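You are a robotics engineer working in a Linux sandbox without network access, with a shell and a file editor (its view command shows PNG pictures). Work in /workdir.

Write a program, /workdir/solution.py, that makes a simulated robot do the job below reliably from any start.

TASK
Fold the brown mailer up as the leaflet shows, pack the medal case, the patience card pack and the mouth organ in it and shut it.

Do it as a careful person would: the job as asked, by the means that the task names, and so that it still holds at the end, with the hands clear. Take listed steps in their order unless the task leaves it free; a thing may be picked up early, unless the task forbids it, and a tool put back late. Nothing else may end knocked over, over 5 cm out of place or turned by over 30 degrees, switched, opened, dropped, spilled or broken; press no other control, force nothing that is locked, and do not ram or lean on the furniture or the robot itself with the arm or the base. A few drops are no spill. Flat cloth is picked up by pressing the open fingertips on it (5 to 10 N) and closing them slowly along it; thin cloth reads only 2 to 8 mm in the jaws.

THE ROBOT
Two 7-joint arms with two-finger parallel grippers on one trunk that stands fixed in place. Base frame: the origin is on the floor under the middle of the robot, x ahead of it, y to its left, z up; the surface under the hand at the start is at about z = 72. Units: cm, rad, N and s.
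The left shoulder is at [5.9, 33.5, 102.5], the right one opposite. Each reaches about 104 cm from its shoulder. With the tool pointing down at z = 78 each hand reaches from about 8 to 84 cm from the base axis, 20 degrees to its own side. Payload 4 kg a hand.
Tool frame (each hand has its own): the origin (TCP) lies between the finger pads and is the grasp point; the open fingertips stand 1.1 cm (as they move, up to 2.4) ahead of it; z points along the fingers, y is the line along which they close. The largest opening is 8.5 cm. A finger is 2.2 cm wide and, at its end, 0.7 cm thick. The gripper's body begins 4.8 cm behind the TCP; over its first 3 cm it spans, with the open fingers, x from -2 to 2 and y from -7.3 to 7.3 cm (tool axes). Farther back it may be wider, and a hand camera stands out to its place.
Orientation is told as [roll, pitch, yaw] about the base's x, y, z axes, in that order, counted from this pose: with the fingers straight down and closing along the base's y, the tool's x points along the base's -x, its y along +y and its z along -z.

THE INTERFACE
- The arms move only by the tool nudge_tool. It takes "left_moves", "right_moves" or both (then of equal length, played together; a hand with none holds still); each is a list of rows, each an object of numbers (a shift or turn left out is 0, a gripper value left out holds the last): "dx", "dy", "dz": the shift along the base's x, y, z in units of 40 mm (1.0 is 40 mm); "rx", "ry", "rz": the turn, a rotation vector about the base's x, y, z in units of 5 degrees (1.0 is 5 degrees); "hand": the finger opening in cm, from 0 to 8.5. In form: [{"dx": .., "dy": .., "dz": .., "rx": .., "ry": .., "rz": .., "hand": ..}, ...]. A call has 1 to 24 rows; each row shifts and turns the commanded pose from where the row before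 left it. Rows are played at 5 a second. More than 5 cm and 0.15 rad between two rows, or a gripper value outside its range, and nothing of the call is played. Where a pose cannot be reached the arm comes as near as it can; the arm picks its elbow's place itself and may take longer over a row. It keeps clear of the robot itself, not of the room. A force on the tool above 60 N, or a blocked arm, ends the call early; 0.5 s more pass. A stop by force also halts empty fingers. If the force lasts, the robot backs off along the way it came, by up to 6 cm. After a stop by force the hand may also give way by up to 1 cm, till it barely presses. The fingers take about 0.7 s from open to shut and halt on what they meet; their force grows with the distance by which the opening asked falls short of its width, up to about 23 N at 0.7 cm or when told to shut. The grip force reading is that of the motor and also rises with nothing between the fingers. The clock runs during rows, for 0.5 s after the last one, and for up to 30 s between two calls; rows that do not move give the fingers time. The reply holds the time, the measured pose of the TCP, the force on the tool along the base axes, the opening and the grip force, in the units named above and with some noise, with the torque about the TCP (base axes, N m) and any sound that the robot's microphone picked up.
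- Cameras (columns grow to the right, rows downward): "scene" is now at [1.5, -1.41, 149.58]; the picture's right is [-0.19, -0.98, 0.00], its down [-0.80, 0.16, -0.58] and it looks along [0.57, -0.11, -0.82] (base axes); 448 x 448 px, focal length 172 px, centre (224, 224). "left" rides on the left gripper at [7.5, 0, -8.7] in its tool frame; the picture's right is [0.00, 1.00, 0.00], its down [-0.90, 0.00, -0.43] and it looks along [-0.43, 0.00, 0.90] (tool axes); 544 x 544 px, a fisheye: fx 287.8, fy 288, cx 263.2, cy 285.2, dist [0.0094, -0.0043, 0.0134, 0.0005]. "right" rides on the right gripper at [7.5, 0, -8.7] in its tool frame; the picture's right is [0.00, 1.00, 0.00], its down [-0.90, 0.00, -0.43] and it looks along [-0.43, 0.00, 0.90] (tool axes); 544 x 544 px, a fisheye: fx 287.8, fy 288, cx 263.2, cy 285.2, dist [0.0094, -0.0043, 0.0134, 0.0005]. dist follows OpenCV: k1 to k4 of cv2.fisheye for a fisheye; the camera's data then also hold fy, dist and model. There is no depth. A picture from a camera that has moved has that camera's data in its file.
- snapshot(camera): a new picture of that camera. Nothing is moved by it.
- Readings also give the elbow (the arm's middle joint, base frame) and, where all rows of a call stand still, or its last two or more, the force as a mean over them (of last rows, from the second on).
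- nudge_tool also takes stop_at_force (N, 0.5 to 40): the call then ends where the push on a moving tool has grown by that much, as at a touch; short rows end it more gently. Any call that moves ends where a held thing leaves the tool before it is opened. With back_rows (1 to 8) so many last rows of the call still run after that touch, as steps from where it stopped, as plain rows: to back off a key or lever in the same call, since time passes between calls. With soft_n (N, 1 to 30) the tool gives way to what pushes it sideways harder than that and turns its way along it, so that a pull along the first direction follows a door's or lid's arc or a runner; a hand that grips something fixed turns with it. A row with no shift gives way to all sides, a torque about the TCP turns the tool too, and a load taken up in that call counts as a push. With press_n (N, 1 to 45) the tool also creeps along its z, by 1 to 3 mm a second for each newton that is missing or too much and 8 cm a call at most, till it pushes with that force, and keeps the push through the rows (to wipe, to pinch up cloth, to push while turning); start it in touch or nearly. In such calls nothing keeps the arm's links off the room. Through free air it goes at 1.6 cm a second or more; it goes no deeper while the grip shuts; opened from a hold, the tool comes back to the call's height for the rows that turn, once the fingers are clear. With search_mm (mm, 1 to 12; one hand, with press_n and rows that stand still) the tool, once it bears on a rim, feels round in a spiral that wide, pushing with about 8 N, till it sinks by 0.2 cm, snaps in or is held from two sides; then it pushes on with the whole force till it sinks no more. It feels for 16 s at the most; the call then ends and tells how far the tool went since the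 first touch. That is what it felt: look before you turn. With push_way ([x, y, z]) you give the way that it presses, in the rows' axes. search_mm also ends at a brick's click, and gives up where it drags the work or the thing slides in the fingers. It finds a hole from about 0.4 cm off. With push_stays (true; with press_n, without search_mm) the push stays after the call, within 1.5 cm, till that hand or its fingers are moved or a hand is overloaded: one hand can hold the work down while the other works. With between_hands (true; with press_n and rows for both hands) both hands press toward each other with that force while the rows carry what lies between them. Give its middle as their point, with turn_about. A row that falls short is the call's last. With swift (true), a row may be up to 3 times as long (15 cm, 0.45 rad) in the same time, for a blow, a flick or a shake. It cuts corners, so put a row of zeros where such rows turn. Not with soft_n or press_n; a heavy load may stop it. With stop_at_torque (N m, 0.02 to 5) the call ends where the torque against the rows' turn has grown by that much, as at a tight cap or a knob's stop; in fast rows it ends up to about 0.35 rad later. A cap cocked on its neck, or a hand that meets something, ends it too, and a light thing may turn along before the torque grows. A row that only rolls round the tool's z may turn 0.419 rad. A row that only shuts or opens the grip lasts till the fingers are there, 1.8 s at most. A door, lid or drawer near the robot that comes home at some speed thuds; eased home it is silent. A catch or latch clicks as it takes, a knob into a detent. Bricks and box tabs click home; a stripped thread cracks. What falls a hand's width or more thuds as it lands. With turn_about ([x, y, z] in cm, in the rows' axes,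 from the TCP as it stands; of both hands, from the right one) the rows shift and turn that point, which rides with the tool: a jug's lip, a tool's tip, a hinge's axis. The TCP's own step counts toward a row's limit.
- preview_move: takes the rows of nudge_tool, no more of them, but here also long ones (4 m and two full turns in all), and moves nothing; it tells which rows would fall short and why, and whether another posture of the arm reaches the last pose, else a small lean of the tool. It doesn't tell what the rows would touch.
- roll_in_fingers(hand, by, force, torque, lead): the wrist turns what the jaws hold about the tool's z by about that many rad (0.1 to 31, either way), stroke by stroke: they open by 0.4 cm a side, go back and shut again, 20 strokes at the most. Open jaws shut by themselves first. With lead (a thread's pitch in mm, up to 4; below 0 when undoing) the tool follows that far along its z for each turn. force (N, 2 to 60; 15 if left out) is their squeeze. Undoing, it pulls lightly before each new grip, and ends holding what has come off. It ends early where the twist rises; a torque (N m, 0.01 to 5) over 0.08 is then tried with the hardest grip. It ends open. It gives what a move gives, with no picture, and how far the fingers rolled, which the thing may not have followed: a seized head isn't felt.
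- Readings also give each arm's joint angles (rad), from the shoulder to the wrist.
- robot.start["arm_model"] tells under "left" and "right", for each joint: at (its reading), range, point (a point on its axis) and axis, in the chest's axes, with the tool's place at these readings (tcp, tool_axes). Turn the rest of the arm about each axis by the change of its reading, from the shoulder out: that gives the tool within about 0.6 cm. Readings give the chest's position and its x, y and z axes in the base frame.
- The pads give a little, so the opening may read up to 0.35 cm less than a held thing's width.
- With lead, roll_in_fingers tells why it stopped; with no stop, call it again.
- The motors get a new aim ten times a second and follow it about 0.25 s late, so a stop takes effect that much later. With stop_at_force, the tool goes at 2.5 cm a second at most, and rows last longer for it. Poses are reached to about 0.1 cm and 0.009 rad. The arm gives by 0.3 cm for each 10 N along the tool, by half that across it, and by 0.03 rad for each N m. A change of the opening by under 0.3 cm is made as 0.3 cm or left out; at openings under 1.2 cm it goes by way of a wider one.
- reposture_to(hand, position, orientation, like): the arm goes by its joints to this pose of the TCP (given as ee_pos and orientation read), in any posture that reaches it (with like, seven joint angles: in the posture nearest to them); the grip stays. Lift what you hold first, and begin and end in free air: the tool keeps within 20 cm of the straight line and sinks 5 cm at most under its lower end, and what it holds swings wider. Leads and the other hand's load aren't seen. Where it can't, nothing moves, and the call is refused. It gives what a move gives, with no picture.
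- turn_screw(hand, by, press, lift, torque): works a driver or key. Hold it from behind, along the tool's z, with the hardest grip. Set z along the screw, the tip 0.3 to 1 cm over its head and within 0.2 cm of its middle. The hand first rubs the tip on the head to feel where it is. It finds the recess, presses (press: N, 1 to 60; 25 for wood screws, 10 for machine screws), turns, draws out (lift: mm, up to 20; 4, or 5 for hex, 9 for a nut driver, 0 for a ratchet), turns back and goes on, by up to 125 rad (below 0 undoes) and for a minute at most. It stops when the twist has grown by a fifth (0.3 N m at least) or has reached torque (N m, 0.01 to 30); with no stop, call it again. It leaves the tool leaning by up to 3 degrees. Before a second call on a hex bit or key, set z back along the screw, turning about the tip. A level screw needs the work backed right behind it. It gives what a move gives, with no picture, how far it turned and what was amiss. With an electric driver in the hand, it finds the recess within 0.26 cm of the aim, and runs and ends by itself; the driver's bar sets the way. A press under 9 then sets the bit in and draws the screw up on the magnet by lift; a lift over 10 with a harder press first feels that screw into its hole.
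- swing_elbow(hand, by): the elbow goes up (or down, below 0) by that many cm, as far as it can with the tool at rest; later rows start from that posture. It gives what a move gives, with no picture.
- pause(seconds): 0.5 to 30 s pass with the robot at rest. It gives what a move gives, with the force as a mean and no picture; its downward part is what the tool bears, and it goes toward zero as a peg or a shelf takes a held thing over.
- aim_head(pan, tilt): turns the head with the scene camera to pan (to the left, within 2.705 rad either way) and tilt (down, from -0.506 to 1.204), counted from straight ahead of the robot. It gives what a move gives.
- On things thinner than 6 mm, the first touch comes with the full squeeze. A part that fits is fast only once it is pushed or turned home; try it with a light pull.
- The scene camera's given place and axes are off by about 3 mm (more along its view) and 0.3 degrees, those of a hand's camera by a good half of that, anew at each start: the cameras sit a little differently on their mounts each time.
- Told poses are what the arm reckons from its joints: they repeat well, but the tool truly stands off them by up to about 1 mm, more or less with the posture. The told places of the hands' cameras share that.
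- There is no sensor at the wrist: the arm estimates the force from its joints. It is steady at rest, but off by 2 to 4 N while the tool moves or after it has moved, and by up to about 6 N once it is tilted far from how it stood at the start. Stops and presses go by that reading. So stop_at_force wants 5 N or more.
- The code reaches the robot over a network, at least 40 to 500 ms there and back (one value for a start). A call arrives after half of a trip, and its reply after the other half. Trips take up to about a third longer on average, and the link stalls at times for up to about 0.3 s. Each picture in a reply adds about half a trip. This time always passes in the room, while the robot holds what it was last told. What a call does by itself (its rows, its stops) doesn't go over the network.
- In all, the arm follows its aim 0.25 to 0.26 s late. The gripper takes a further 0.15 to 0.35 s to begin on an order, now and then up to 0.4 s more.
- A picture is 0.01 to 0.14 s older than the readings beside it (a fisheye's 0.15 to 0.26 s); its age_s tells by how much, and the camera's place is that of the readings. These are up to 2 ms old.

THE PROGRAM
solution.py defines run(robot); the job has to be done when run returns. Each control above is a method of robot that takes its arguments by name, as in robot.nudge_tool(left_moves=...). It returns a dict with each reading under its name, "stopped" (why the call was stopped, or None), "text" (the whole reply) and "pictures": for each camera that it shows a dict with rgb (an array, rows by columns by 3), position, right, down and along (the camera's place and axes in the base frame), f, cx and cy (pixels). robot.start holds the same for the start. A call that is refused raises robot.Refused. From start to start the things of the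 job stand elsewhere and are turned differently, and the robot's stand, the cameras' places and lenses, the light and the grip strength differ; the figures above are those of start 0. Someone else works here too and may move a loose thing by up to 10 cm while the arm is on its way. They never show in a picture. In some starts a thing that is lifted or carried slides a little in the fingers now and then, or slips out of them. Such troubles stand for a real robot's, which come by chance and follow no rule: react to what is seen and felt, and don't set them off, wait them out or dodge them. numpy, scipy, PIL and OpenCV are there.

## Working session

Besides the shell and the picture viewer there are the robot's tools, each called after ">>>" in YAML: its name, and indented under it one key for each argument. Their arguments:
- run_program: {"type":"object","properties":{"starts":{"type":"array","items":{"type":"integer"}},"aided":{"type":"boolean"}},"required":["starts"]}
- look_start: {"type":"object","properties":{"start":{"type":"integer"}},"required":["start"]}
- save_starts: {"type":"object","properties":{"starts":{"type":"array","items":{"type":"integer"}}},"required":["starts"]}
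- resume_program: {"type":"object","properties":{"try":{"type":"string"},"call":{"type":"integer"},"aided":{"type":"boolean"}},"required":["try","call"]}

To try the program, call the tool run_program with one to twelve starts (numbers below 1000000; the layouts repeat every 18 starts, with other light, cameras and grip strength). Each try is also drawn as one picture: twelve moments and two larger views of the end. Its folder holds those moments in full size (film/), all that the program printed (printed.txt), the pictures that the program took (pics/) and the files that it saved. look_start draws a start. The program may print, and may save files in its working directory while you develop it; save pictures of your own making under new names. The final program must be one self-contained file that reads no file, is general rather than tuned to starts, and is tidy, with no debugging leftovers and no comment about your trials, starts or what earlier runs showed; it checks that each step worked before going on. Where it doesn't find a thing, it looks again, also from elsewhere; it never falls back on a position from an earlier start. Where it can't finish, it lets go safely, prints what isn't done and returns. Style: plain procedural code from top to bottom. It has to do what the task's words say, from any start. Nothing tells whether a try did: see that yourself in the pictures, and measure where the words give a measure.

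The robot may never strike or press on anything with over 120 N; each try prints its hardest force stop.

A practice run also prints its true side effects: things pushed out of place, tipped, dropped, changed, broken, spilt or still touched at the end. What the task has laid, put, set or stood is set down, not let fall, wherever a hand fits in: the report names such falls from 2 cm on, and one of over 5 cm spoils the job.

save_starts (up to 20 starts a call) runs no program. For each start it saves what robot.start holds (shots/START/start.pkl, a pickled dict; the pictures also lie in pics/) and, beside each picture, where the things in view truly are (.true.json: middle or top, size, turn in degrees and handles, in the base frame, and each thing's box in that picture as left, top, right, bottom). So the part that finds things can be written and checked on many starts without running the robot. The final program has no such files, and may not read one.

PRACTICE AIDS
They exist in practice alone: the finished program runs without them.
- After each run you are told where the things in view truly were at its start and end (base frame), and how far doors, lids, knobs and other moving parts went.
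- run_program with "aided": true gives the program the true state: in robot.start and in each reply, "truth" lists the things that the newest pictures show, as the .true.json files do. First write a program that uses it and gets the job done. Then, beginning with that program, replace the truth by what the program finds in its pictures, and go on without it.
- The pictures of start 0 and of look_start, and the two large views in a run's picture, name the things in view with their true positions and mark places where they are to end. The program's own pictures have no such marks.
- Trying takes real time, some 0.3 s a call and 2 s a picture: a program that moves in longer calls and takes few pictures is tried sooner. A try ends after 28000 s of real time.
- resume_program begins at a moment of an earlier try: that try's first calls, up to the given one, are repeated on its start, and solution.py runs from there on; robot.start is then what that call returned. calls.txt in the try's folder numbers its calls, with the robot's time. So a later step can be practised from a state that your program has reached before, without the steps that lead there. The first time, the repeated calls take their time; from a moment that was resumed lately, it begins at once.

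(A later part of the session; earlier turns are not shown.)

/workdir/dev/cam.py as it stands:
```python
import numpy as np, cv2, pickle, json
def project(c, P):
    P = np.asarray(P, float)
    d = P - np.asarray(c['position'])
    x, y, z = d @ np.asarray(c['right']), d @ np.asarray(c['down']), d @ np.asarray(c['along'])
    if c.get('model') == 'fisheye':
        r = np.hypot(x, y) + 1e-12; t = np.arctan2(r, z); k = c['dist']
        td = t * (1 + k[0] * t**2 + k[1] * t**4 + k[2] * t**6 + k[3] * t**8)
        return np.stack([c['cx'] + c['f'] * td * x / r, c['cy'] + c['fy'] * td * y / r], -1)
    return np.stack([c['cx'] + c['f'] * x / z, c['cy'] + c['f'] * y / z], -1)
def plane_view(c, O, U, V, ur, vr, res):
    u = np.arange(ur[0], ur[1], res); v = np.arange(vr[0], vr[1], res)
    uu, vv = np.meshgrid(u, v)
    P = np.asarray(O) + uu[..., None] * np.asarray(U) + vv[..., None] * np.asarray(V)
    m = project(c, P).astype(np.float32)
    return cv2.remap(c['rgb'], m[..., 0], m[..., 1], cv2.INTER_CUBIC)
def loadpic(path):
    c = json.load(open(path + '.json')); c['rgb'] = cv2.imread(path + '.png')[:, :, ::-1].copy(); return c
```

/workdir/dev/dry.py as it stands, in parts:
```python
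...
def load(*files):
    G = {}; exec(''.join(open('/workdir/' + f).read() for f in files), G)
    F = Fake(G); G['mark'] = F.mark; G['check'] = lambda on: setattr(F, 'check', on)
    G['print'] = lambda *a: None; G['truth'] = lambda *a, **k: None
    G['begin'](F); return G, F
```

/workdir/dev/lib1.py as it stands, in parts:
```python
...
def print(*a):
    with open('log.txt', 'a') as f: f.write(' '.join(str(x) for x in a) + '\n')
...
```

>>> run_program:
  starts: [16,14,7,10]
  aided: true

```text
start 16: the program ran to its end; ended at 19 s after 10 calls; force stops 0; side effects: post box is still touched; picture: runs/040_start16/film.png
truly, at the start (base frame, cm): brown mailer middle [62.6, 30.6, 72.1], turned -43.0 degrees; medal case middle [74.5, -9.0, 74.0], turned -104.0 degrees; brown mailer inside top [62.8, 30.9, 72.3], turned -43.0 degrees; patience card pack middle [64.9, -6.8, 74.0], turned -118.0 degrees; mouth organ middle [56.0, -3.3, 74.1], turned -102.0 degrees; yellow job board middle [65.1, -6.3, 72.6], turned -108.0 degrees; brown mailer left front ear middle [47.3, 32.1, 72.1], turned to -0.0 degrees (shut 90.0, open 0.0); brown mailer front wall middle [56.0, 23.7, 72.1], turned to 0.0 degrees (shut 90.0, open 0.0); brown mailer left outer wall middle [52.8, 39.9, 72.1], turned to -0.0 degrees (shut 90.0, open 0.0); brown mailer left wall top middle [49.9, 42.6, 72.1], turned to 0.0 degrees (shut 90.0, open 0.0); brown mailer left inner wall middle [47.0, 45.3, 72.1], turned to 0.0 degrees (shut 90.0, open 0.0); brown mailer right front ear middle [64.9, 15.4, 72.1], turned to -0.0 degrees (shut 90.0, open 0.0); brown mailer left back ear middle [60.2, 45.8, 72.1], turned to 0.0 degrees (shut 90.0, open 0.0); brown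 mailer back wall middle [69.1, 37.5, 72.1], turned to -0.0 degrees (shut 90.0, open 0.0); brown mailer right outer wall middle [72.4, 21.3, 72.1], turned to -0.0 degrees (shut 90.0, open 0.0); brown mailer right wall top middle [75.3, 18.5, 72.1], turned to 0.0 degrees (shut 90.0, open 0.0)
truly, at the end (base frame, cm): brown mailer middle [61.4, 28.8, 72.1], turned -44.0 degrees; medal case middle [74.5, -9.0, 74.0], turned -104.0 degrees; brown mailer inside top [61.7, 29.1, 72.3], turned -44.0 degrees; patience card pack middle [64.9, -6.8, 74.0], turned -118.0 degrees; mouth organ middle [56.0, -3.3, 74.1], turned -102.0 degrees; brown mailer back wall middle [68.0, 35.7, 72.1], turned to 0.0 degrees (shut 90.0, open 0.0); brown mailer front wall middle [54.8, 21.9, 72.2], turned to 0.1 degrees (shut 90.0, open 0.0); brown mailer right outer wall middle [71.1, 19.4, 72.2], turned to 0.1 degrees (shut 90.0, open 0.0); brown mailer left outer wall middle [51.7, 38.2, 72.2], turned to 0.1 degrees (shut 90.0, open 0.0); brown mailer right back ear middle [76.7, 27.2, 72.2], turned to 0.0 degrees (shut 90.0, open 0.0); brown mailer left back ear middle [59.2, 44.0, 72.2], turned to 0.0 degrees (shut 90.0, open 0.0); brown mailer right front ear middle [63.6, 13.6, 72.2], turned to 0.0 degrees (shut 90.0, open 0.0); brown mailer left front ear middle [46.1, 30.4, 72.2], turned to 0.0 degrees (shut 90.0, open 0.0); brown mailer right wall top middle [74.0, 16.7, 72.2], turned to 0.0 degrees (shut 90.0, open 0.0); brown mailer left wall top middle [48.8, 40.9, 72.2], turned to 0.0 degrees (shut 90.0, open 0.0); brown mailer lid middle [74.5, 42.5, 72.2], turned to -0.0 degrees (shut 90.0, open 0.0)
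truly, parts that move: brown mailer left front ear turns from 90 (shut) to 0 (open) degrees: -0 at the start, -0 to -0 on the way, 0 at the end; brown mailer front wall turns from 90 (shut) to 0 (open) degrees: 0 at the start, 0 to 0.1 on the way, 0.1 at the end; brown mailer left outer wall turns from 90 (shut) to 0 (open) degrees: -0 at the start, -0 to 0.1 on the way, 0.1 at the end; brown mailer left wall top turns from 90 (shut) to 0 (open) degrees: 0 at the start, 0 to 0 on the way, 0 at the end; brown mailer left inner wall turns from 90 (shut) to 0 (open) degrees: 0 at the start, 0 to 0 on the way, 0 at the end; brown mailer right front ear turns from 90 (shut) to 0 (open) degrees: -0 at the start, -0 to -0 on the way, 0 at the end; brown mailer left back ear turns from 90 (shut) to 0 (open) degrees: 0 at the start, 0 to 0 on the way, 0 at the end; brown mailer back wall turns from 90 (shut) to 0 (open) degrees: -0 at the start, -0 to -0 on the way, 0 at the end

start 14: the program ran to its end; ended at 14 s after 10 calls; force stops 0; side effects: post box is still touched; post box back is still touched; picture: runs/040_start14/film.png
truly, at the start (base frame, cm): brown mailer middle [56.9, 26.2, 72.1], turned -122.0 degrees; medal case middle [73.8, -26.5, 74.0], turned -91.0 degrees; brown mailer inside top [57.2, 26.0, 72.3], turned -122.0 degrees; patience card pack middle [64.0, -26.5, 74.0], turned -105.0 degrees; mouth organ middle [54.5, -25.1, 74.1], turned -89.0 degrees; brown mailer front wall middle [48.9, 31.3, 72.1], turned to 0.0 degrees (shut 90.0, open 0.0); brown mailer left front ear middle [55.5, 41.5, 72.1], turned to -0.0 degrees (shut 90.0, open 0.0); brown mailer left outer wall middle [64.2, 37.6, 72.1], turned to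 -0.0 degrees (shut 90.0, open 0.0); brown mailer back wall middle [65.0, 21.1, 72.1], turned to -0.0 degrees (shut 90.0, open 0.0); yellow job board middle [64.0, -26.0, 72.6], turned -95.0 degrees; brown mailer right front ear middle [42.4, 21.0, 72.1], turned to -0.0 degrees (shut 90.0, open 0.0); brown mailer left wall top middle [66.3, 40.9, 72.1], turned to 0.0 degrees (shut 90.0, open 0.0); brown mailer right outer wall middle [49.7, 14.8, 72.1], turned to -0.0 degrees (shut 90.0, open 0.0); brown mailer left back ear middle [71.4, 31.4, 72.1], turned to 0.0 degrees (shut 90.0, open 0.0); brown mailer right back ear middle [58.3, 10.9, 72.1], turned to 0.0 degrees (shut 90.0, open 0.0); brown mailer left inner wall middle [68.4, 44.2, 72.1], turned to 0.0 degrees (shut 90.0, open 0.0)
truly, at the end (base frame, cm): brown mailer middle [55.7, 24.3, 72.1], turned -122.0 degrees; medal case middle [73.8, -26.5, 74.0], turned -91.0 degrees; brown mailer inside top [56.0, 24.1, 72.3], turned -122.0 degrees; patience card pack middle [64.0, -26.5, 74.0], turned -105.0 degrees; mouth organ middle [54.5, -25.1, 74.1], turned -89.0 degrees; brown mailer back wall middle [63.8, 19.3, 72.1], turned to 0.0 degrees (shut 90.0, open 0.0); brown mailer right outer wall middle [48.6, 12.8, 72.2], turned to 0.1 degrees (shut 90.0, open 0.0); brown mailer right back ear middle [57.3, 9.0, 72.2], turned to 0.0 degrees (shut 90.0, open 0.0); brown mailer front wall middle [47.6, 29.3, 72.2], turned to 0.1 degrees (shut 90.0, open 0.0); brown mailer right wall top middle [46.5, 9.4, 72.2], turned to 0.0 degrees (shut 90.0, open 0.0); brown mailer right front ear middle [41.3, 18.9, 72.2], turned to 0.0 degrees (shut 90.0, open 0.0); brown mailer left outer wall middle [62.8, 35.8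, 72.2], turned to 0.0 degrees (shut 90.0, open 0.0); brown mailer left back ear middle [70.1, 29.7, 72.2], turned to 0.0 degrees (shut 90.0, open 0.0); brown mailer lid middle [71.8, 14.3, 72.2], turned to 0.0 degrees (shut 90.0, open 0.0); brown mailer left front ear middle [54.0, 39.6, 72.2], turned to 0.0 degrees (shut 90.0, open 0.0); brown mailer right lid wing middle [65.8, 4.6, 72.2], turned to 0.1 degrees (shut 90.0, open 0.0)
truly, parts that move: brown mailer front wall turns from 90 (shut) to 0 (open) degrees: 0 at the start, 0 to 0.1 on the way, 0.1 at the end; brown mailer left front ear turns from 90 (shut) to 0 (open) degrees: -0 at the start, -0 to -0 on the way, 0 at the end; brown mailer left outer wall turns from 90 (shut) to 0 (open) degrees: -0 at the start, -0 to 0.1 on the way, 0 at the end; brown mailer back wall turns from 90 (shut) to 0 (open) degrees: -0 at the start, -0 to -0 on the way, 0 at the end; brown mailer right front ear turns from 90 (shut) to 0 (open) degrees: -0 at the start, -0 to -0 on the way, 0 at the end; brown mailer left wall top turns from 90 (shut) to 0 (open) degrees: 0 at the start, 0 to 0 on the way, 0 at the end; brown mailer right outer wall turns from 90 (shut) to 0 (open) degrees: -0 at the start, -0 to 0.2 on the way, 0.1 at the end; brown mailer left back ear turns from 90 (shut) to 0 (open) degrees: 0 at the start, 0 to 0 on the way, 0 at the end

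start 7: the program ran to its end; ended at 10 s after 9 calls; force stops 0; side effects: post box is still touched; post box back is still touched; picture: runs/040_start7/film.png
truly, at the start (base frame, cm): brown mailer middle [57.0, 35.9, 72.1], turned -101.0 degrees; medal case middle [65.7, -0.3, 74.0], turned 3.0 degrees; brown mailer inside top [57.4, 35.9, 72.3], turned -101.0 degrees; patience card pack middle [66.5, -10.1, 74.0], turned -11.0 degrees; mouth organ middle [65.9, -19.6, 74.1], turned 5.0 degrees; brown mailer front wall middle [47.7, 37.7, 72.1], turned to 0.0 degrees (shut 90.0, open 0.0); brown mailer left front ear middle [50.0, 49.6, 72.1], turned to -0.0 degrees (shut 90.0, open 0.0); brown mailer left outer wall middle [59.5, 49.2, 72.1], turned to -0.0 degrees (shut 90.0, open 0.0); brown mailer back wall middle [66.4, 34.2, 72.1], turned to -0.0 degrees (shut 90.0, open 0.0); brown mailer left wall top middle [60.2, 53.1, 72.1], turned to 0.0 degrees (shut 90.0, open 0.0); brown mailer right front ear middle [45.5, 25.7, 72.1], turned to -0.0 degrees (shut 90.0, open 0.0); brown mailer left back ear middle [68.5, 46.2, 72.1], turned to 0.0 degrees (shut 90.0, open 0.0); brown mailer right outer wall middle [54.6, 22.7, 72.1], turned to -0.0 degrees (shut 90.0, open 0.0); brown mailer left inner wall middle [60.9, 57.0, 72.1], turned to 0.0 degrees (shut 90.0, open 0.0); brown mailer right back ear middle [64.1, 22.3, 72.1], turned to 0.0 degrees (shut 90.0, open 0.0); brown mailer right wall top middle [53.8, 18.8, 72.1], turned to 0.0 degrees (shut 90.0, open 0.0)
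truly, at the end (base frame, cm): brown mailer middle [55.7, 34.0, 72.1], turned -101.0 degrees; medal case middle [65.7, -0.3, 74.0], turned 3.0 degrees; brown mailer inside top [56.1, 33.9, 72.3], turned -101.0 degrees; patience card pack middle [66.5, -10.1, 74.0], turned -11.0 degrees; mouth organ middle [65.9, -19.6, 74.1], turned 5.0 degrees; brown mailer back wall middle [65.1, 32.1, 72.1], turned to 0.0 degrees (shut 90.0, open 0.0); brown mailer front wall middle [46.4, 35.9, 72.2], turned to 0.1 degrees (shut 90.0, open 0.0); brown mailer right outer wall middle [53.0, 20.8, 72.1], turned to 0.0 degrees (shut 90.0, open 0.0); brown mailer right back ear middle [62.5, 20.3, 72.2], turned to 0.0 degrees (shut 90.0, open 0.0); brown mailer right front ear middle [44.1, 24.0, 72.2], turned to 0.0 degrees (shut 90.0, open 0.0); brown mailer left outer wall middle [58.4, 47.3, 72.2], turned to 0.0 degrees (shut 90.0, open 0.0); brown mailer right wall top middle [52.3, 16.9, 72.2], turned to 0.0 degrees (shut 90.0, open 0.0); brown mailer left back ear middle [67.3, 44.1, 72.2], turned to 0.0 degrees (shut 90.0, open 0.0); brown mailer lid middle [74.3, 30.3, 72.2], turned to 0.0 degrees (shut 90.0, open 0.0); brown mailer left front ear middle [48.9, 47.8, 72.2], turned to 0.0 degrees (shut 90.0, open 0.0); brown mailer left wall top middle [59.2, 51.2, 72.2], turned to 0.0 degrees (shut 90.0, open 0.0)
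truly, parts that move: brown mailer front wall turns from 90 (shut) to 0 (open) degrees: 0 at the start, 0 to 0.1 on the way, 0.1 at the end; brown mailer left front ear turns from 90 (shut) to 0 (open) degrees: -0 at the start, -0 to -0 on the way, 0 at the end; brown mailer left outer wall turns from 90 (shut) to 0 (open) degrees: -0 at the start, -0 to -0 on the way, 0 at the end; brown mailer back wall turns from 90 (shut) to 0 (open) degrees: -0 at the start, -0 to -0 on the way, 0 at the end; brown mailer left wall top turns from 90 (shut) to 0 (open) degrees: 0 at the start, 0 to 0 on the way, 0 at the end; brown mailer right front ear turns from 90 (shut) to 0 (open) degrees: -0 at the start, -0 to -0 on the way, 0 at the end; brown mailer left back ear turns from 90 (shut) to 0 (open) degrees: 0 at the start, 0 to 0 on the way, 0 at the end; brown mailer right outer wall turns from 90 (shut) to 0 (open) degrees: -0 at the start, -0 to -0 on the way, 0 at the end

start 10: the program ran to its end; ended at 15 s after 10 calls; force stops 0; side effects: post box is still touched; picture: runs/040_start10/film.png
truly, at the start (base frame, cm): brown mailer middle [57.8, 9.6, 72.1], turned -71.0 degrees; medal case middle [61.2, -31.9, 74.0], turned 115.0 degrees; brown mailer inside top [58.2, 9.7, 72.3], turned -71.0 degrees; patience card pack middle [70.0, -27.6, 74.0], turned 101.0 degrees; mouth organ middle [79.1, -24.7, 74.1], turned 117.0 degrees; brown mailer left outer wall middle [53.5, 22.3, 72.1], turned to -0.0 degrees (shut 90.0, open 0.0); yellow job board middle [70.2, -28.1, 72.6], turned 111.0 degrees; brown mailer left front ear middle [45.0, 18.0, 72.1], turned to -0.0 degrees (shut 90.0, open 0.0); brown mailer front wall middle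 [48.8, 6.5, 72.1], turned to 0.0 degrees (shut 90.0, open 0.0); brown mailer left wall top middle [52.2, 26.1, 72.1], turned to 0.0 degrees (shut 90.0, open 0.0); brown mailer left back ear middle [62.8, 24.1, 72.1], turned to 0.0 degrees (shut 90.0, open 0.0); brown mailer back wall middle [66.9, 12.6, 72.1], turned to -0.0 degrees (shut 90.0, open 0.0); brown mailer left inner wall middle [50.9, 29.8, 72.1], turned to 0.0 degrees (shut 90.0, open 0.0); brown mailer right front ear middle [52.9, -5.0, 72.1], turned to -0.0 degrees (shut 90.0, open 0.0); brown mailer right outer wall middle [62.2, -3.2, 72.1], turned to -0.0 degrees (shut 90.0, open 0.0); brown mailer right inner wall middle [64.8, -10.7, 72.1], turned to 0.0 degrees (shut 90.0, open 0.0)
truly, at the end (base frame, cm): brown mailer middle [57.3, 8.1, 72.1], turned -71.0 degrees; medal case middle [61.2, -31.9, 74.0], turned 115.0 degrees; brown mailer inside top [57.7, 8.2, 72.3], turned -71.0 degrees; patience card pack middle [70.0, -27.6, 74.0], turned 101.0 degrees; mouth organ middle [79.1, -24.7, 74.1], turned 117.0 degrees; brown mailer back wall middle [66.3, 11.2, 72.1], turned to 0.0 degrees (shut 90.0, open 0.0); brown mailer front wall middle [48.3, 5.0, 72.2], turned to 0.1 degrees (shut 90.0, open 0.0); brown mailer right outer wall middle [61.7, -4.7, 72.2], turned to 0.0 degrees (shut 90.0, open 0.0); brown mailer right back ear middle [70.1, -0.4, 72.2], turned to 0.0 degrees (shut 90.0, open 0.0); brown mailer right front ear middle [52.3, -6.5, 72.2], turned to 0.0 degrees (shut 90.0, open 0.0); brown mailer left outer wall middle [52.9, 20.8, 72.1], turned to 0.0 degrees (shut 90.0, open 0.0); brown mailer right wall top middle [63.0, -8.5, 72.2], turned to 0.0 degrees (shut 90.0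, open 0.0); brown mailer left back ear middle [62.3, 22.6, 72.2], turned to 0.0 degrees (shut 90.0, open 0.0); brown mailer left front ear middle [44.5, 16.5, 72.2], turned to 0.0 degrees (shut 90.0, open 0.0); brown mailer lid middle [75.2, 14.2, 72.2], turned to -0.0 degrees (shut 90.0, open 0.0); brown mailer left wall top middle [51.6, 24.6, 72.2], turned to 0.0 degrees (shut 90.0, open 0.0)
truly, parts that move: brown mailer left outer wall turns from 90 (shut) to 0 (open) degrees: -0 at the start, -0 to -0 on the way, 0 at the end; brown mailer left front ear turns from 90 (shut) to 0 (open) degrees: -0 at the start, -0 to -0 on the way, 0 at the end; brown mailer front wall turns from 90 (shut) to 0 (open) degrees: 0 at the start, 0 to 0.1 on the way, 0.1 at the end; brown mailer left wall top turns from 90 (shut) to 0 (open) degrees: 0 at the start, 0 to 0 on the way, 0 at the end; brown mailer left back ear turns from 90 (shut) to 0 (open) degrees: 0 at the start, 0 to 0 on the way, 0 at the end; brown mailer back wall turns from 90 (shut) to 0 (open) degrees: -0 at the start, -0 to -0 on the way, 0 at the end; brown mailer left inner wall turns from 90 (shut) to 0 (open) degrees: 0 at the start, 0 to 0 on the way, 0 at the end; brown mailer right front ear turns from 90 (shut) to 0 (open) degrees: -0 at the start, -0 to -0 on the way, 0 at the end
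```

```bash
cd /workdir; ./lg 4
```

```text
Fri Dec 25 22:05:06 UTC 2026
runs/040_start10 10 15.3 s snapshot
  [] ([57.8, 9.6, 72.1], 19.0, 0) 
press        t=10 |l e[-0.1,0,0.3] 0d F[0,-1,2] g8.0 |r e[0.0,0.0,0.0] 0d F[-2,-1,0] g8.5
drag         t=11 |l e[-0.1,0,0.2] 0d F[3,0,2] g8.1 |r e[0.0,0.0,0.0] 0d F[-2,-1,0] g8.5
[54.8  9.6 19. ]
  [] ([57.1, 9.6, 72.1], 19.0, 0) 
drag         t=13 |l e[0.1,0.2,0.6] 1d F[-1,4,8] g8.2 |r e[0.0,0.0,0.0] 0d F[-1,-1,0] g8.5
[54.8  6.6 19. ]
  [] ([57.3, 8.1, 72.1], 19.0, 0) 
turn         t=15 |l e[0.1,0.0,0.6] 1d F[1,3,7] g8.2 |r e[0.0,0.0,0.0] 0d F[-1,-1,0] g8.5
[54.8  6.6  4. ]
  [] ([57.3, 8.1, 72.1], 19.0, 0) 
runs/040_start14 10 14.1 s snapshot
  [] ([56.9, 26.2, 72.1], -32.0, 0) 
press        t=8 |l e[0.1,-0.2,0.3] 0d F[0,0,7] g8.1 |r e[0,0.0,0.0] 0d F[1,1,0] g8.5
drag         t=10 |l e[0.2,-0.1,0.3] 0d F[3,0,6] g8.1 |r e[0,0.0,0.0] 0d F[1,1,0] g8.5
[ 53.9  26.2 -32. ]
  [] ([55.8, 26.1, 72.1], -33.0, 0) 
drag         t=12 |l e[0.3,0.1,0.6] 0d F[0,1,12] g8.2 |r e[0,0.0,0.0] 0d F[1,-1,0] g8.5
[ 53.9  23.2 -32. ]
  [] ([55.7, 24.3, 72.1], -32.0, 0) 
turn         t=14 |l e[0.3,-0.1,0.6] 1d F[0,1,12] g8.2 |r e[0,0,0.0] 0d F[1,-1,-1] g8.5
[ 53.9  23.2 -47. ]
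  [] ([55.7, 24.3, 72.1], -32.0, 0) 
runs/040_start16 10 18.2 s snapshot
  [] ([62.6, 30.6, 72.1], 47.0, 0) 
press        t=11 |l e[0,0.2,0.2] 0d F[-2,-2,6] g8.1 |r e[0,0,0.0] 0d F[0,0,0] g8.5
drag         t=13 |l e[0.2,0.1,0.2] 0d F[2,0,4] g8.1 |r e[0,0,0.0] 0d F[0,0,0] g8.5
[59.6 30.6 47. ]
  [] ([61.3, 30.7, 72.1], 47.0, 0) 
drag         t=15 |l e[0.1,0.5,0.5] 1d F[-1,4,10] g8.2 |r e[0,0.0,0.0] 0d F[0,0,0] g8.5
[59.6 27.6 47. ]
  [] ([61.4, 29.0, 72.1], 47.0, 0) 
turn         t=18 |l e[0.1,0.3,0.5] 1d F[0,3,9] g8.2 |r e[0,0,0.0] 0d F[0,0,0] g8.5
[59.6 27.6 32. ]
  [] ([61.4, 28.8, 72.1], 46.0, 0) 
runs/040_start7 9 9.5 s snapshot
  [] ([57.0, 35.9, 72.1], -11.0, 0) 
press        t=4 |l e[0.1,0.0,0.2] 0d F[0,0,6] g8.1 |r e[0,0.0,0.0] 0d F[-1,-1,0] g8.5
drag         t=6 |l e[0.3,0.1,0.2] 1d F[4,0,4] g8.2 |r e[0.0,0.0,0.0] 0d F[-1,-1,0] g8.5
[ 54.   35.9 -11. ]
  [] ([56.0, 35.9, 72.1], -11.0, 0) 
drag         t=8 |l e[0.3,0.3,0.5] 0d F[1,4,10] g8.3 |r e[0,0.0,0.0] 0d F[-1,-1,0] g8.5
[ 54.   32.9 -11. ]
  [] ([55.7, 34.0, 72.1], -11.0, 0) 
turn         t=10 |l e[0.3,0.3,0.5] 1d F[2,4,11] g8.3 |r e[0,0.0,0.0] 0d F[0,-1,0] g8.5
[ 54.   32.9 -26. ]
  [] ([55.7, 34.0, 72.1], -11.0, 0) 
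```

```bash
cd /workdir; cat > /tmp/avg.py <<'E'
import sys; sys.path.insert(0,'/workdir/dev')
from cam import *
import glob
from scipy.spatial.transform import Rotation as Rot
def T(n):
    T={}
    for f in glob.glob(f'/workdir/shots/{n}/pics/*.true.json'):
        d=json.load(open(f)); d=d if isinstance(d,list) else d.get('things',d)
        for t in d: T[t['name']]=t
    return T
if __name__=='__main__':
    print(json.dumps(T(13)['brown mailer'])); print(json.dumps(T(13)['mouth organ']))
    s=pickle.load(open('/workdir/shots/13/start.pkl','rb')); print({k:(v if k!='rgb' else v.shape) for k,v in s['pictures']['left'].items()})
E
python3 /tmp/avg.py; python3 -c "
import cv2; print(cv2.imread('/workdir/pics/a1.png').shape)"
```

```text
{"name": "brown mailer", "centre": [62.0, 27.9, 72.1], "size": [19.6, 11.8, 0.3], "yaw": -90.0, "tilt": 0, "foot_top_z": [72.0, 72.3], "box": [234, 253, 363, 322]}
{"name": "mouth organ", "centre": [59.0, -5.7, 74.1], "size": [10.0, 2.7, 1.9], "yaw": -145.0, "tilt": 0, "foot_top_z": [73.2, 75.1], "box": [68, 248, 118, 306]}
{'position': array([ 42.03,  22.36, 112.34]), 'right': array([2.7e-03, 1.0e+00, 7.0e-04]), 'down': array([ 0.9031, -0.0027,  0.4294]), 'along': array([ 4.294e-01, -5.000e-04, -9.031e-01]), 'f': 287.8, 'cx': 263.2, 'cy': 285.2, 'fy': 288.0, 'dist': array([ 0.0094, -0.0043,  0.0134,  0.0005]), 'model': 'fisheye', 'age_s': 0.19, 'rgb': (544, 544, 3)}
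(1250, 1400, 3)
```

View /workdir/pics/a1.png

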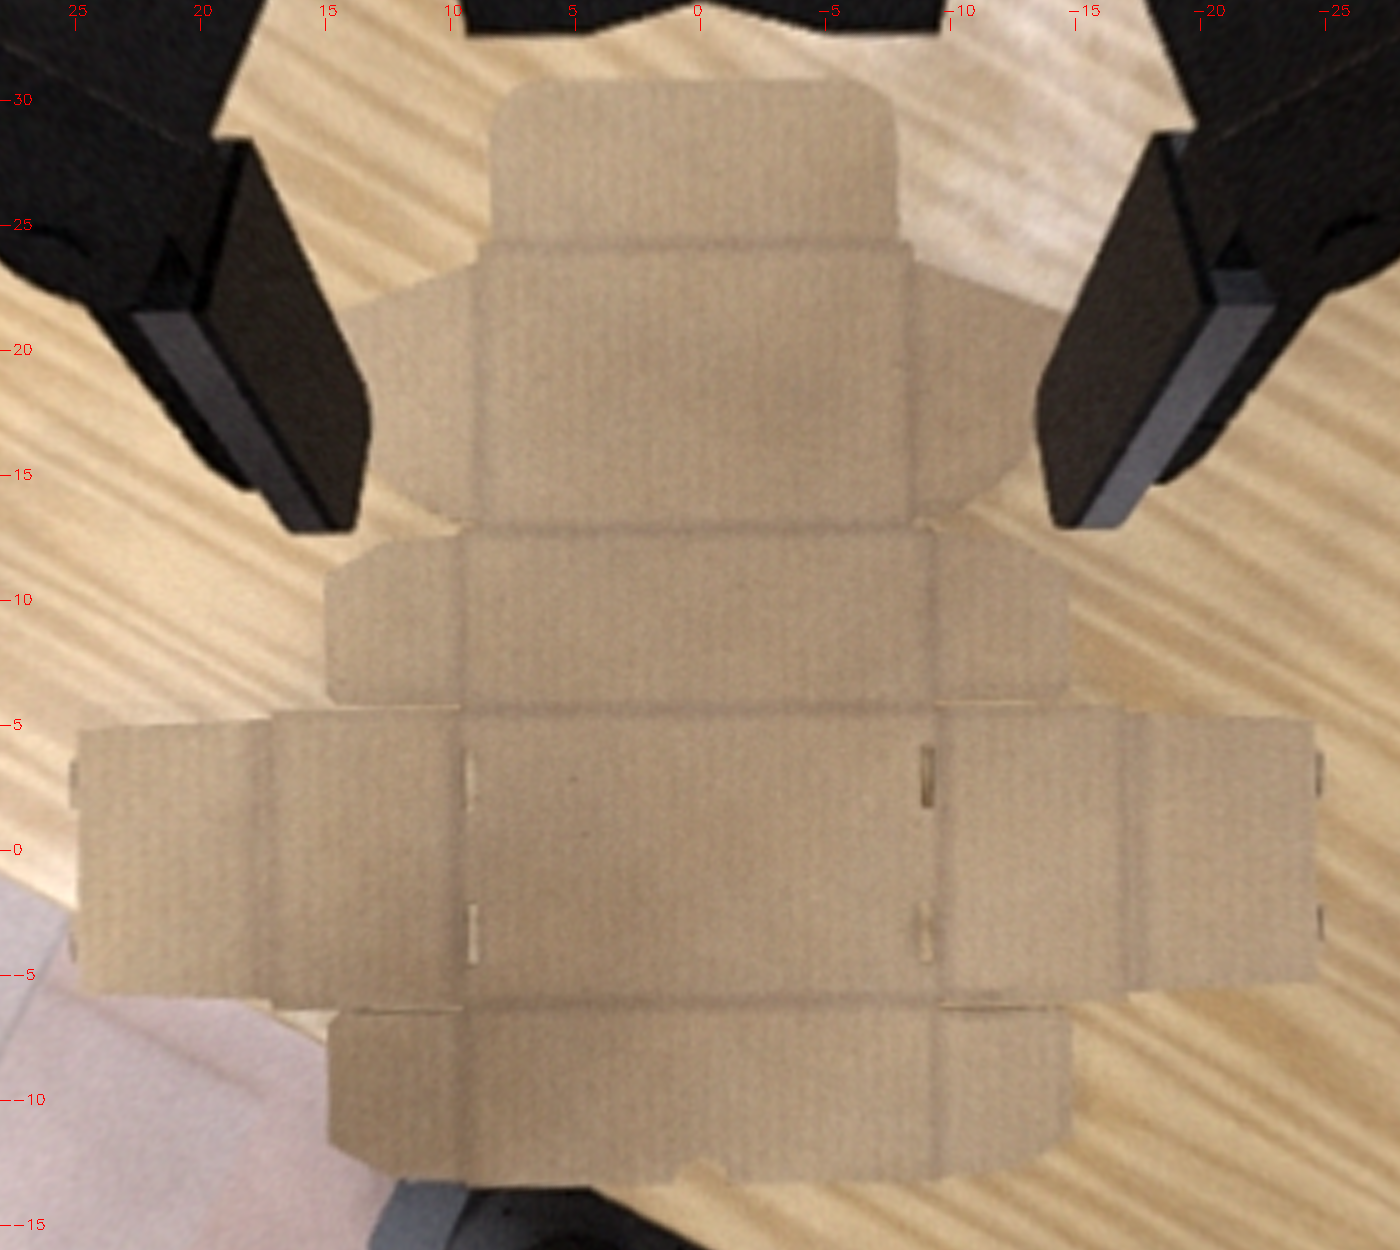

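```bash
cd /workdir; cat > dev/vis.py <<'E'
import numpy as np, cv2
TABLE = 72.0
def project(pic, points):
    """pixel columns and rows of points of the base frame; -1 where the camera cannot see them"""
    d = points - pic['position']
    x, y, z = d @ pic['right'], d @ pic['down'], d @ pic['along']
    r = np.hypot(x, y) + 1e-9
    t = np.arctan2(r, z)
    k = pic['dist']
    bent = t * (1 + k[0] * t**2 + k[1] * t**4 + k[2] * t**6 + k[3] * t**8) / r
    return [np.where(t < 1.08, c + f * bent * a, -1).astype(np.float32)
            for c, f, a in ((pic['cx'], pic['f'], x), (pic['cy'], pic['fy'], y))]
def plan_view(pic, middle, z, n, cell):
    """log colours of the level plane z, n cells to each side of middle (rows along x), and where it is seen"""
    steps = np.arange(-n, n + 1) * cell
    grid = np.stack(np.meshgrid(middle[0] + steps, middle[1] + steps, [z], indexing='ij'), -1)[:, :, 0]
    u, v = project(pic, grid)
    image = cv2.GaussianBlur(pic['rgb'].astype(np.float32), (0, 0), max(0.5, 4 * cell))
    seen = (np.minimum(u, v) > 2) & (np.maximum(u, v) < len(image) - 3)
    return np.log(cv2.remap(image, u, v, cv2.INTER_LINEAR, borderMode=cv2.BORDER_REPLICATE) + 6), seen
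def edge_map(view, seen, blur):
    """edges as complex numbers: the angle is twice that of the normal, the size tops out at 1"""
    r, g, b = np.moveaxis(cv2.GaussianBlur(view, (0, 0), blur), -1, 0)
    field = 0
    for channel in ((r + g + b) / 3, 2 * (g - b), 2 * (r - g)):
        along_x, along_y = np.gradient(channel)
        field = field + (along_x + 1j * along_y)**2
    smooth = lambda a, s: cv2.GaussianBlur(a.astype(np.float32), (0, 0), s)
    size = np.abs(field)
    field = field / (size + np.median(size[seen]) * 3 + 1e-9) * seen
    return smooth(field.real, blur) + 1j * smooth(field.imag, blur)
def along_lines(lines):
    """points every half cm on lines of (x, y) corners, as complex numbers, with their doubled normals"""
    points, normals = [], []
    for line in lines:
        corners = [complex(*c) for c in line]
        for a, b in zip(corners, corners[1:]):
            n = max(1, round(2 * abs(b - a)))
            points += [a + (b - a) * (i + 0.5) / n for i in range(n)]
            normals += [-((b - a) / abs(b - a))**2] * n
    return np.array(points), np.array(normals)
def match(pics, model, guess, shift, turns, cell):
    """scores of the model (heights above the table with their lines) for each turn and shift about the guess"""
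    n = int(shift / cell)
    scores = np.zeros((len(turns), 2 * n + 1, 2 * n + 1), np.float32)
    total = 0
    for z, lines in model.items():
        points, normals = along_lines(lines)
        m = int(np.abs(points).max() / cell) + 2
        edges = sum(edge_map(*plan_view(pic, guess, TABLE + z, m + n, cell), max(1.0, 0.13 / cell)) for pic in pics).astype(np.complex64)
        total += len(points)
        for score, turn in zip(scores, np.exp(1j * np.radians(guess[2] + turns))):
            cells = points * turn / cell + m * (1 + 1j)
            for i, j, normal in zip(np.rint(cells.real).astype(int), np.rint(cells.imag).astype(int), np.conj(normals * turn**2).astype(np.complex64)):
                score += (edges[i:i + 2 * n + 1, j:j + 2 * n + 1] * normal).real
    k, i, j = np.unravel_index(scores.argmax(), scores.shape)
    return np.array(guess) + [(i - n) * cell, (j - n) * cell, turns[k]], scores / total
def locate(pics, model, guess, shift, turn):
    rough, scores = match(pics, model, guess, shift, np.arange(-turn, turn + 0.1, 1.5), 0.25)
    pose, fine = match(pics, model, rough, 0.5, np.arange(-1.5, 1.6, 0.3), 0.07)
    return pose, fine.max(), scores
def mirrored(*lines): return [[(x, y * side) for x, y in line] for line in lines for side in (1, -1)]
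def fore_and_aft(*lines): return [[(x * end, y) for x, y in line] for line in lines for end in (1, -1)]
SIDE = fore_and_aft([(5.9, 9.8), (5.9, 17.1)], [(5.6, 17.8), (5.25, 24.7), (0, 24.7)], [(0, 17.45), (5.6, 17.45)], [(0, 9.8), (5.9, 9.8)])
LONG_WALL = [[(5.9, 0), (5.9, 9.5), (13.1, 9.5)], [(13.2, 0), (13.2, 9.5), (12.8, 12.4), (11.4, 14.8), (6.7, 14.8)]]
LID = mirrored([(13.4, 8.7), (24.65, 8.7)], [(24.65, 0), (24.65, 8.2), (29, 8.2), (30.5, 7.5), (31.2, 6), (31.2, 0)], [(23.6, 9), (21.4, 15), (17, 15), (14.8, 11.8), (13.6, 10)])
FLAT = {0.3: mirrored(*SIDE, *fore_and_aft(*LONG_WALL)) + LID}
E
cat > /tmp/v1.py <<'E'
import sys,time; sys.path.insert(0,'/workdir/dev'); sys.path.insert(0,'/tmp')
from vis import *; from avg import T; import pickle
for n in range(18):
    s=pickle.load(open(f'/workdir/shots/{n}/start.pkl','rb')); m=T(n)['brown mailer']; tr=np.r_[m['centre'][:2],m['yaw']+90]
    t=time.time(); p,sc,scores=locate([s['pictures']['left']],FLAT,(58,22,0),22,66)
    k,i,j=np.unravel_index(scores.argmax(),scores.shape); o=scores.copy(); o[max(0,k-3):k+4,max(0,i-6):i+7,max(0,j-6):j+7]=0
    print(n,np.round(p-tr,2),f'{sc:.2f} rough {scores.max():.2f} other {o.max():.2f} {time.time()-t:.1f}s')
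E
python3 /tmp/v1.py
```

```text
0 [ 0.13  0.16 -0.2 ] 0.35 rough 0.27 other 0.14 2.0s
1 [ 0.22 -0.02 -0.1 ] 0.31 rough 0.20 other 0.11 2.0s
2 [-0.1   0.02  0.4 ] 0.33 rough 0.25 other 0.14 2.0s
3 [-0.25  0.19  0.2 ] 0.35 rough 0.22 other 0.11 2.0s
4 [-0.44 -0.25  0.8 ] 0.30 rough 0.25 other 0.14 2.1s
5 [-0.28  0.23  0.5 ] 0.32 rough 0.27 other 0.13 2.2s
6 [-0.31  0.31 -0.1 ] 0.30 rough 0.21 other 0.10 2.2s
7 [ 0.03 -0.19  0.2 ] 0.33 rough 0.26 other 0.14 2.2s
8 [-0.07  0.19 -0.4 ] 0.42 rough 0.32 other 0.14 2.2s
9 [-0.53 -0.14  0.3 ] 0.34 rough 0.25 other 0.13 2.0s
10 [0.02 0.22 0.2 ] 0.31 rough 0.28 other 0.12 2.0s
11 [-0.42  0.06 -0.2 ] 0.30 rough 0.24 other 0.13 2.1s
12 [-0.35  0.19  0.7 ] 0.42 rough 0.29 other 0.13 2.0s
13 [-0.11 -0.01 -0.3 ] 0.28 rough 0.23 other 0.12 2.0s
14 [ 0.28 -0.34 -0.4 ] 0.33 rough 0.25 other 0.12 2.1s
15 [0.11 0.08 0.4 ] 0.35 rough 0.27 other 0.14 2.1s
16 [-0.28 -0.1  -0.5 ] 0.27 rough 0.23 other 0.13 2.2s
17 [-0.47 -0.1  -0.7 ] 0.32 rough 0.26 other 0.12 2.4s
```

```bash
cd /workdir; ls; ls dev; cat mk; cat lg; wc -l dev/*.py
```

```text
__pycache__
dev
lg
mk
pics
runs
shots
solution.py
start0
tab.py
cam.py
dry.py
lib0.py
lib1.py
model.py
sheet.py
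steps1.py
steps2.py
top.py
vis.py
#!/bin/bash
# usage: ./mk <<EOF (body of main)
cd /workdir; cat dev/lib1.py dev/steps1.py dev/steps2.py > solution.py; echo "def main(robot):" >> solution.py; sed 's/^/    /' >> solution.py; python3 -m py_compile solution.py; date
#!/bin/bash
cd /workdir; date; for d in $(ls -d runs/*|tail -${1:-1}); do echo $d $(tail -1 $d/calls.txt); cat $d/log.txt | sed 's/ j\[[^]]*\]//g; s/ [LR][BF]E=\(89\|90\)//g; s/ [LR]OW=90//g; s/-0\.0/0/g' | cut -c1-250; done
   18 dev/cam.py
   64 dev/dry.py
  113 dev/lib0.py
  103 dev/lib1.py
   89 dev/model.py
    8 dev/sheet.py
  135 dev/steps1.py
  107 dev/steps2.py
   14 dev/top.py
   67 dev/vis.py
  718 total
```

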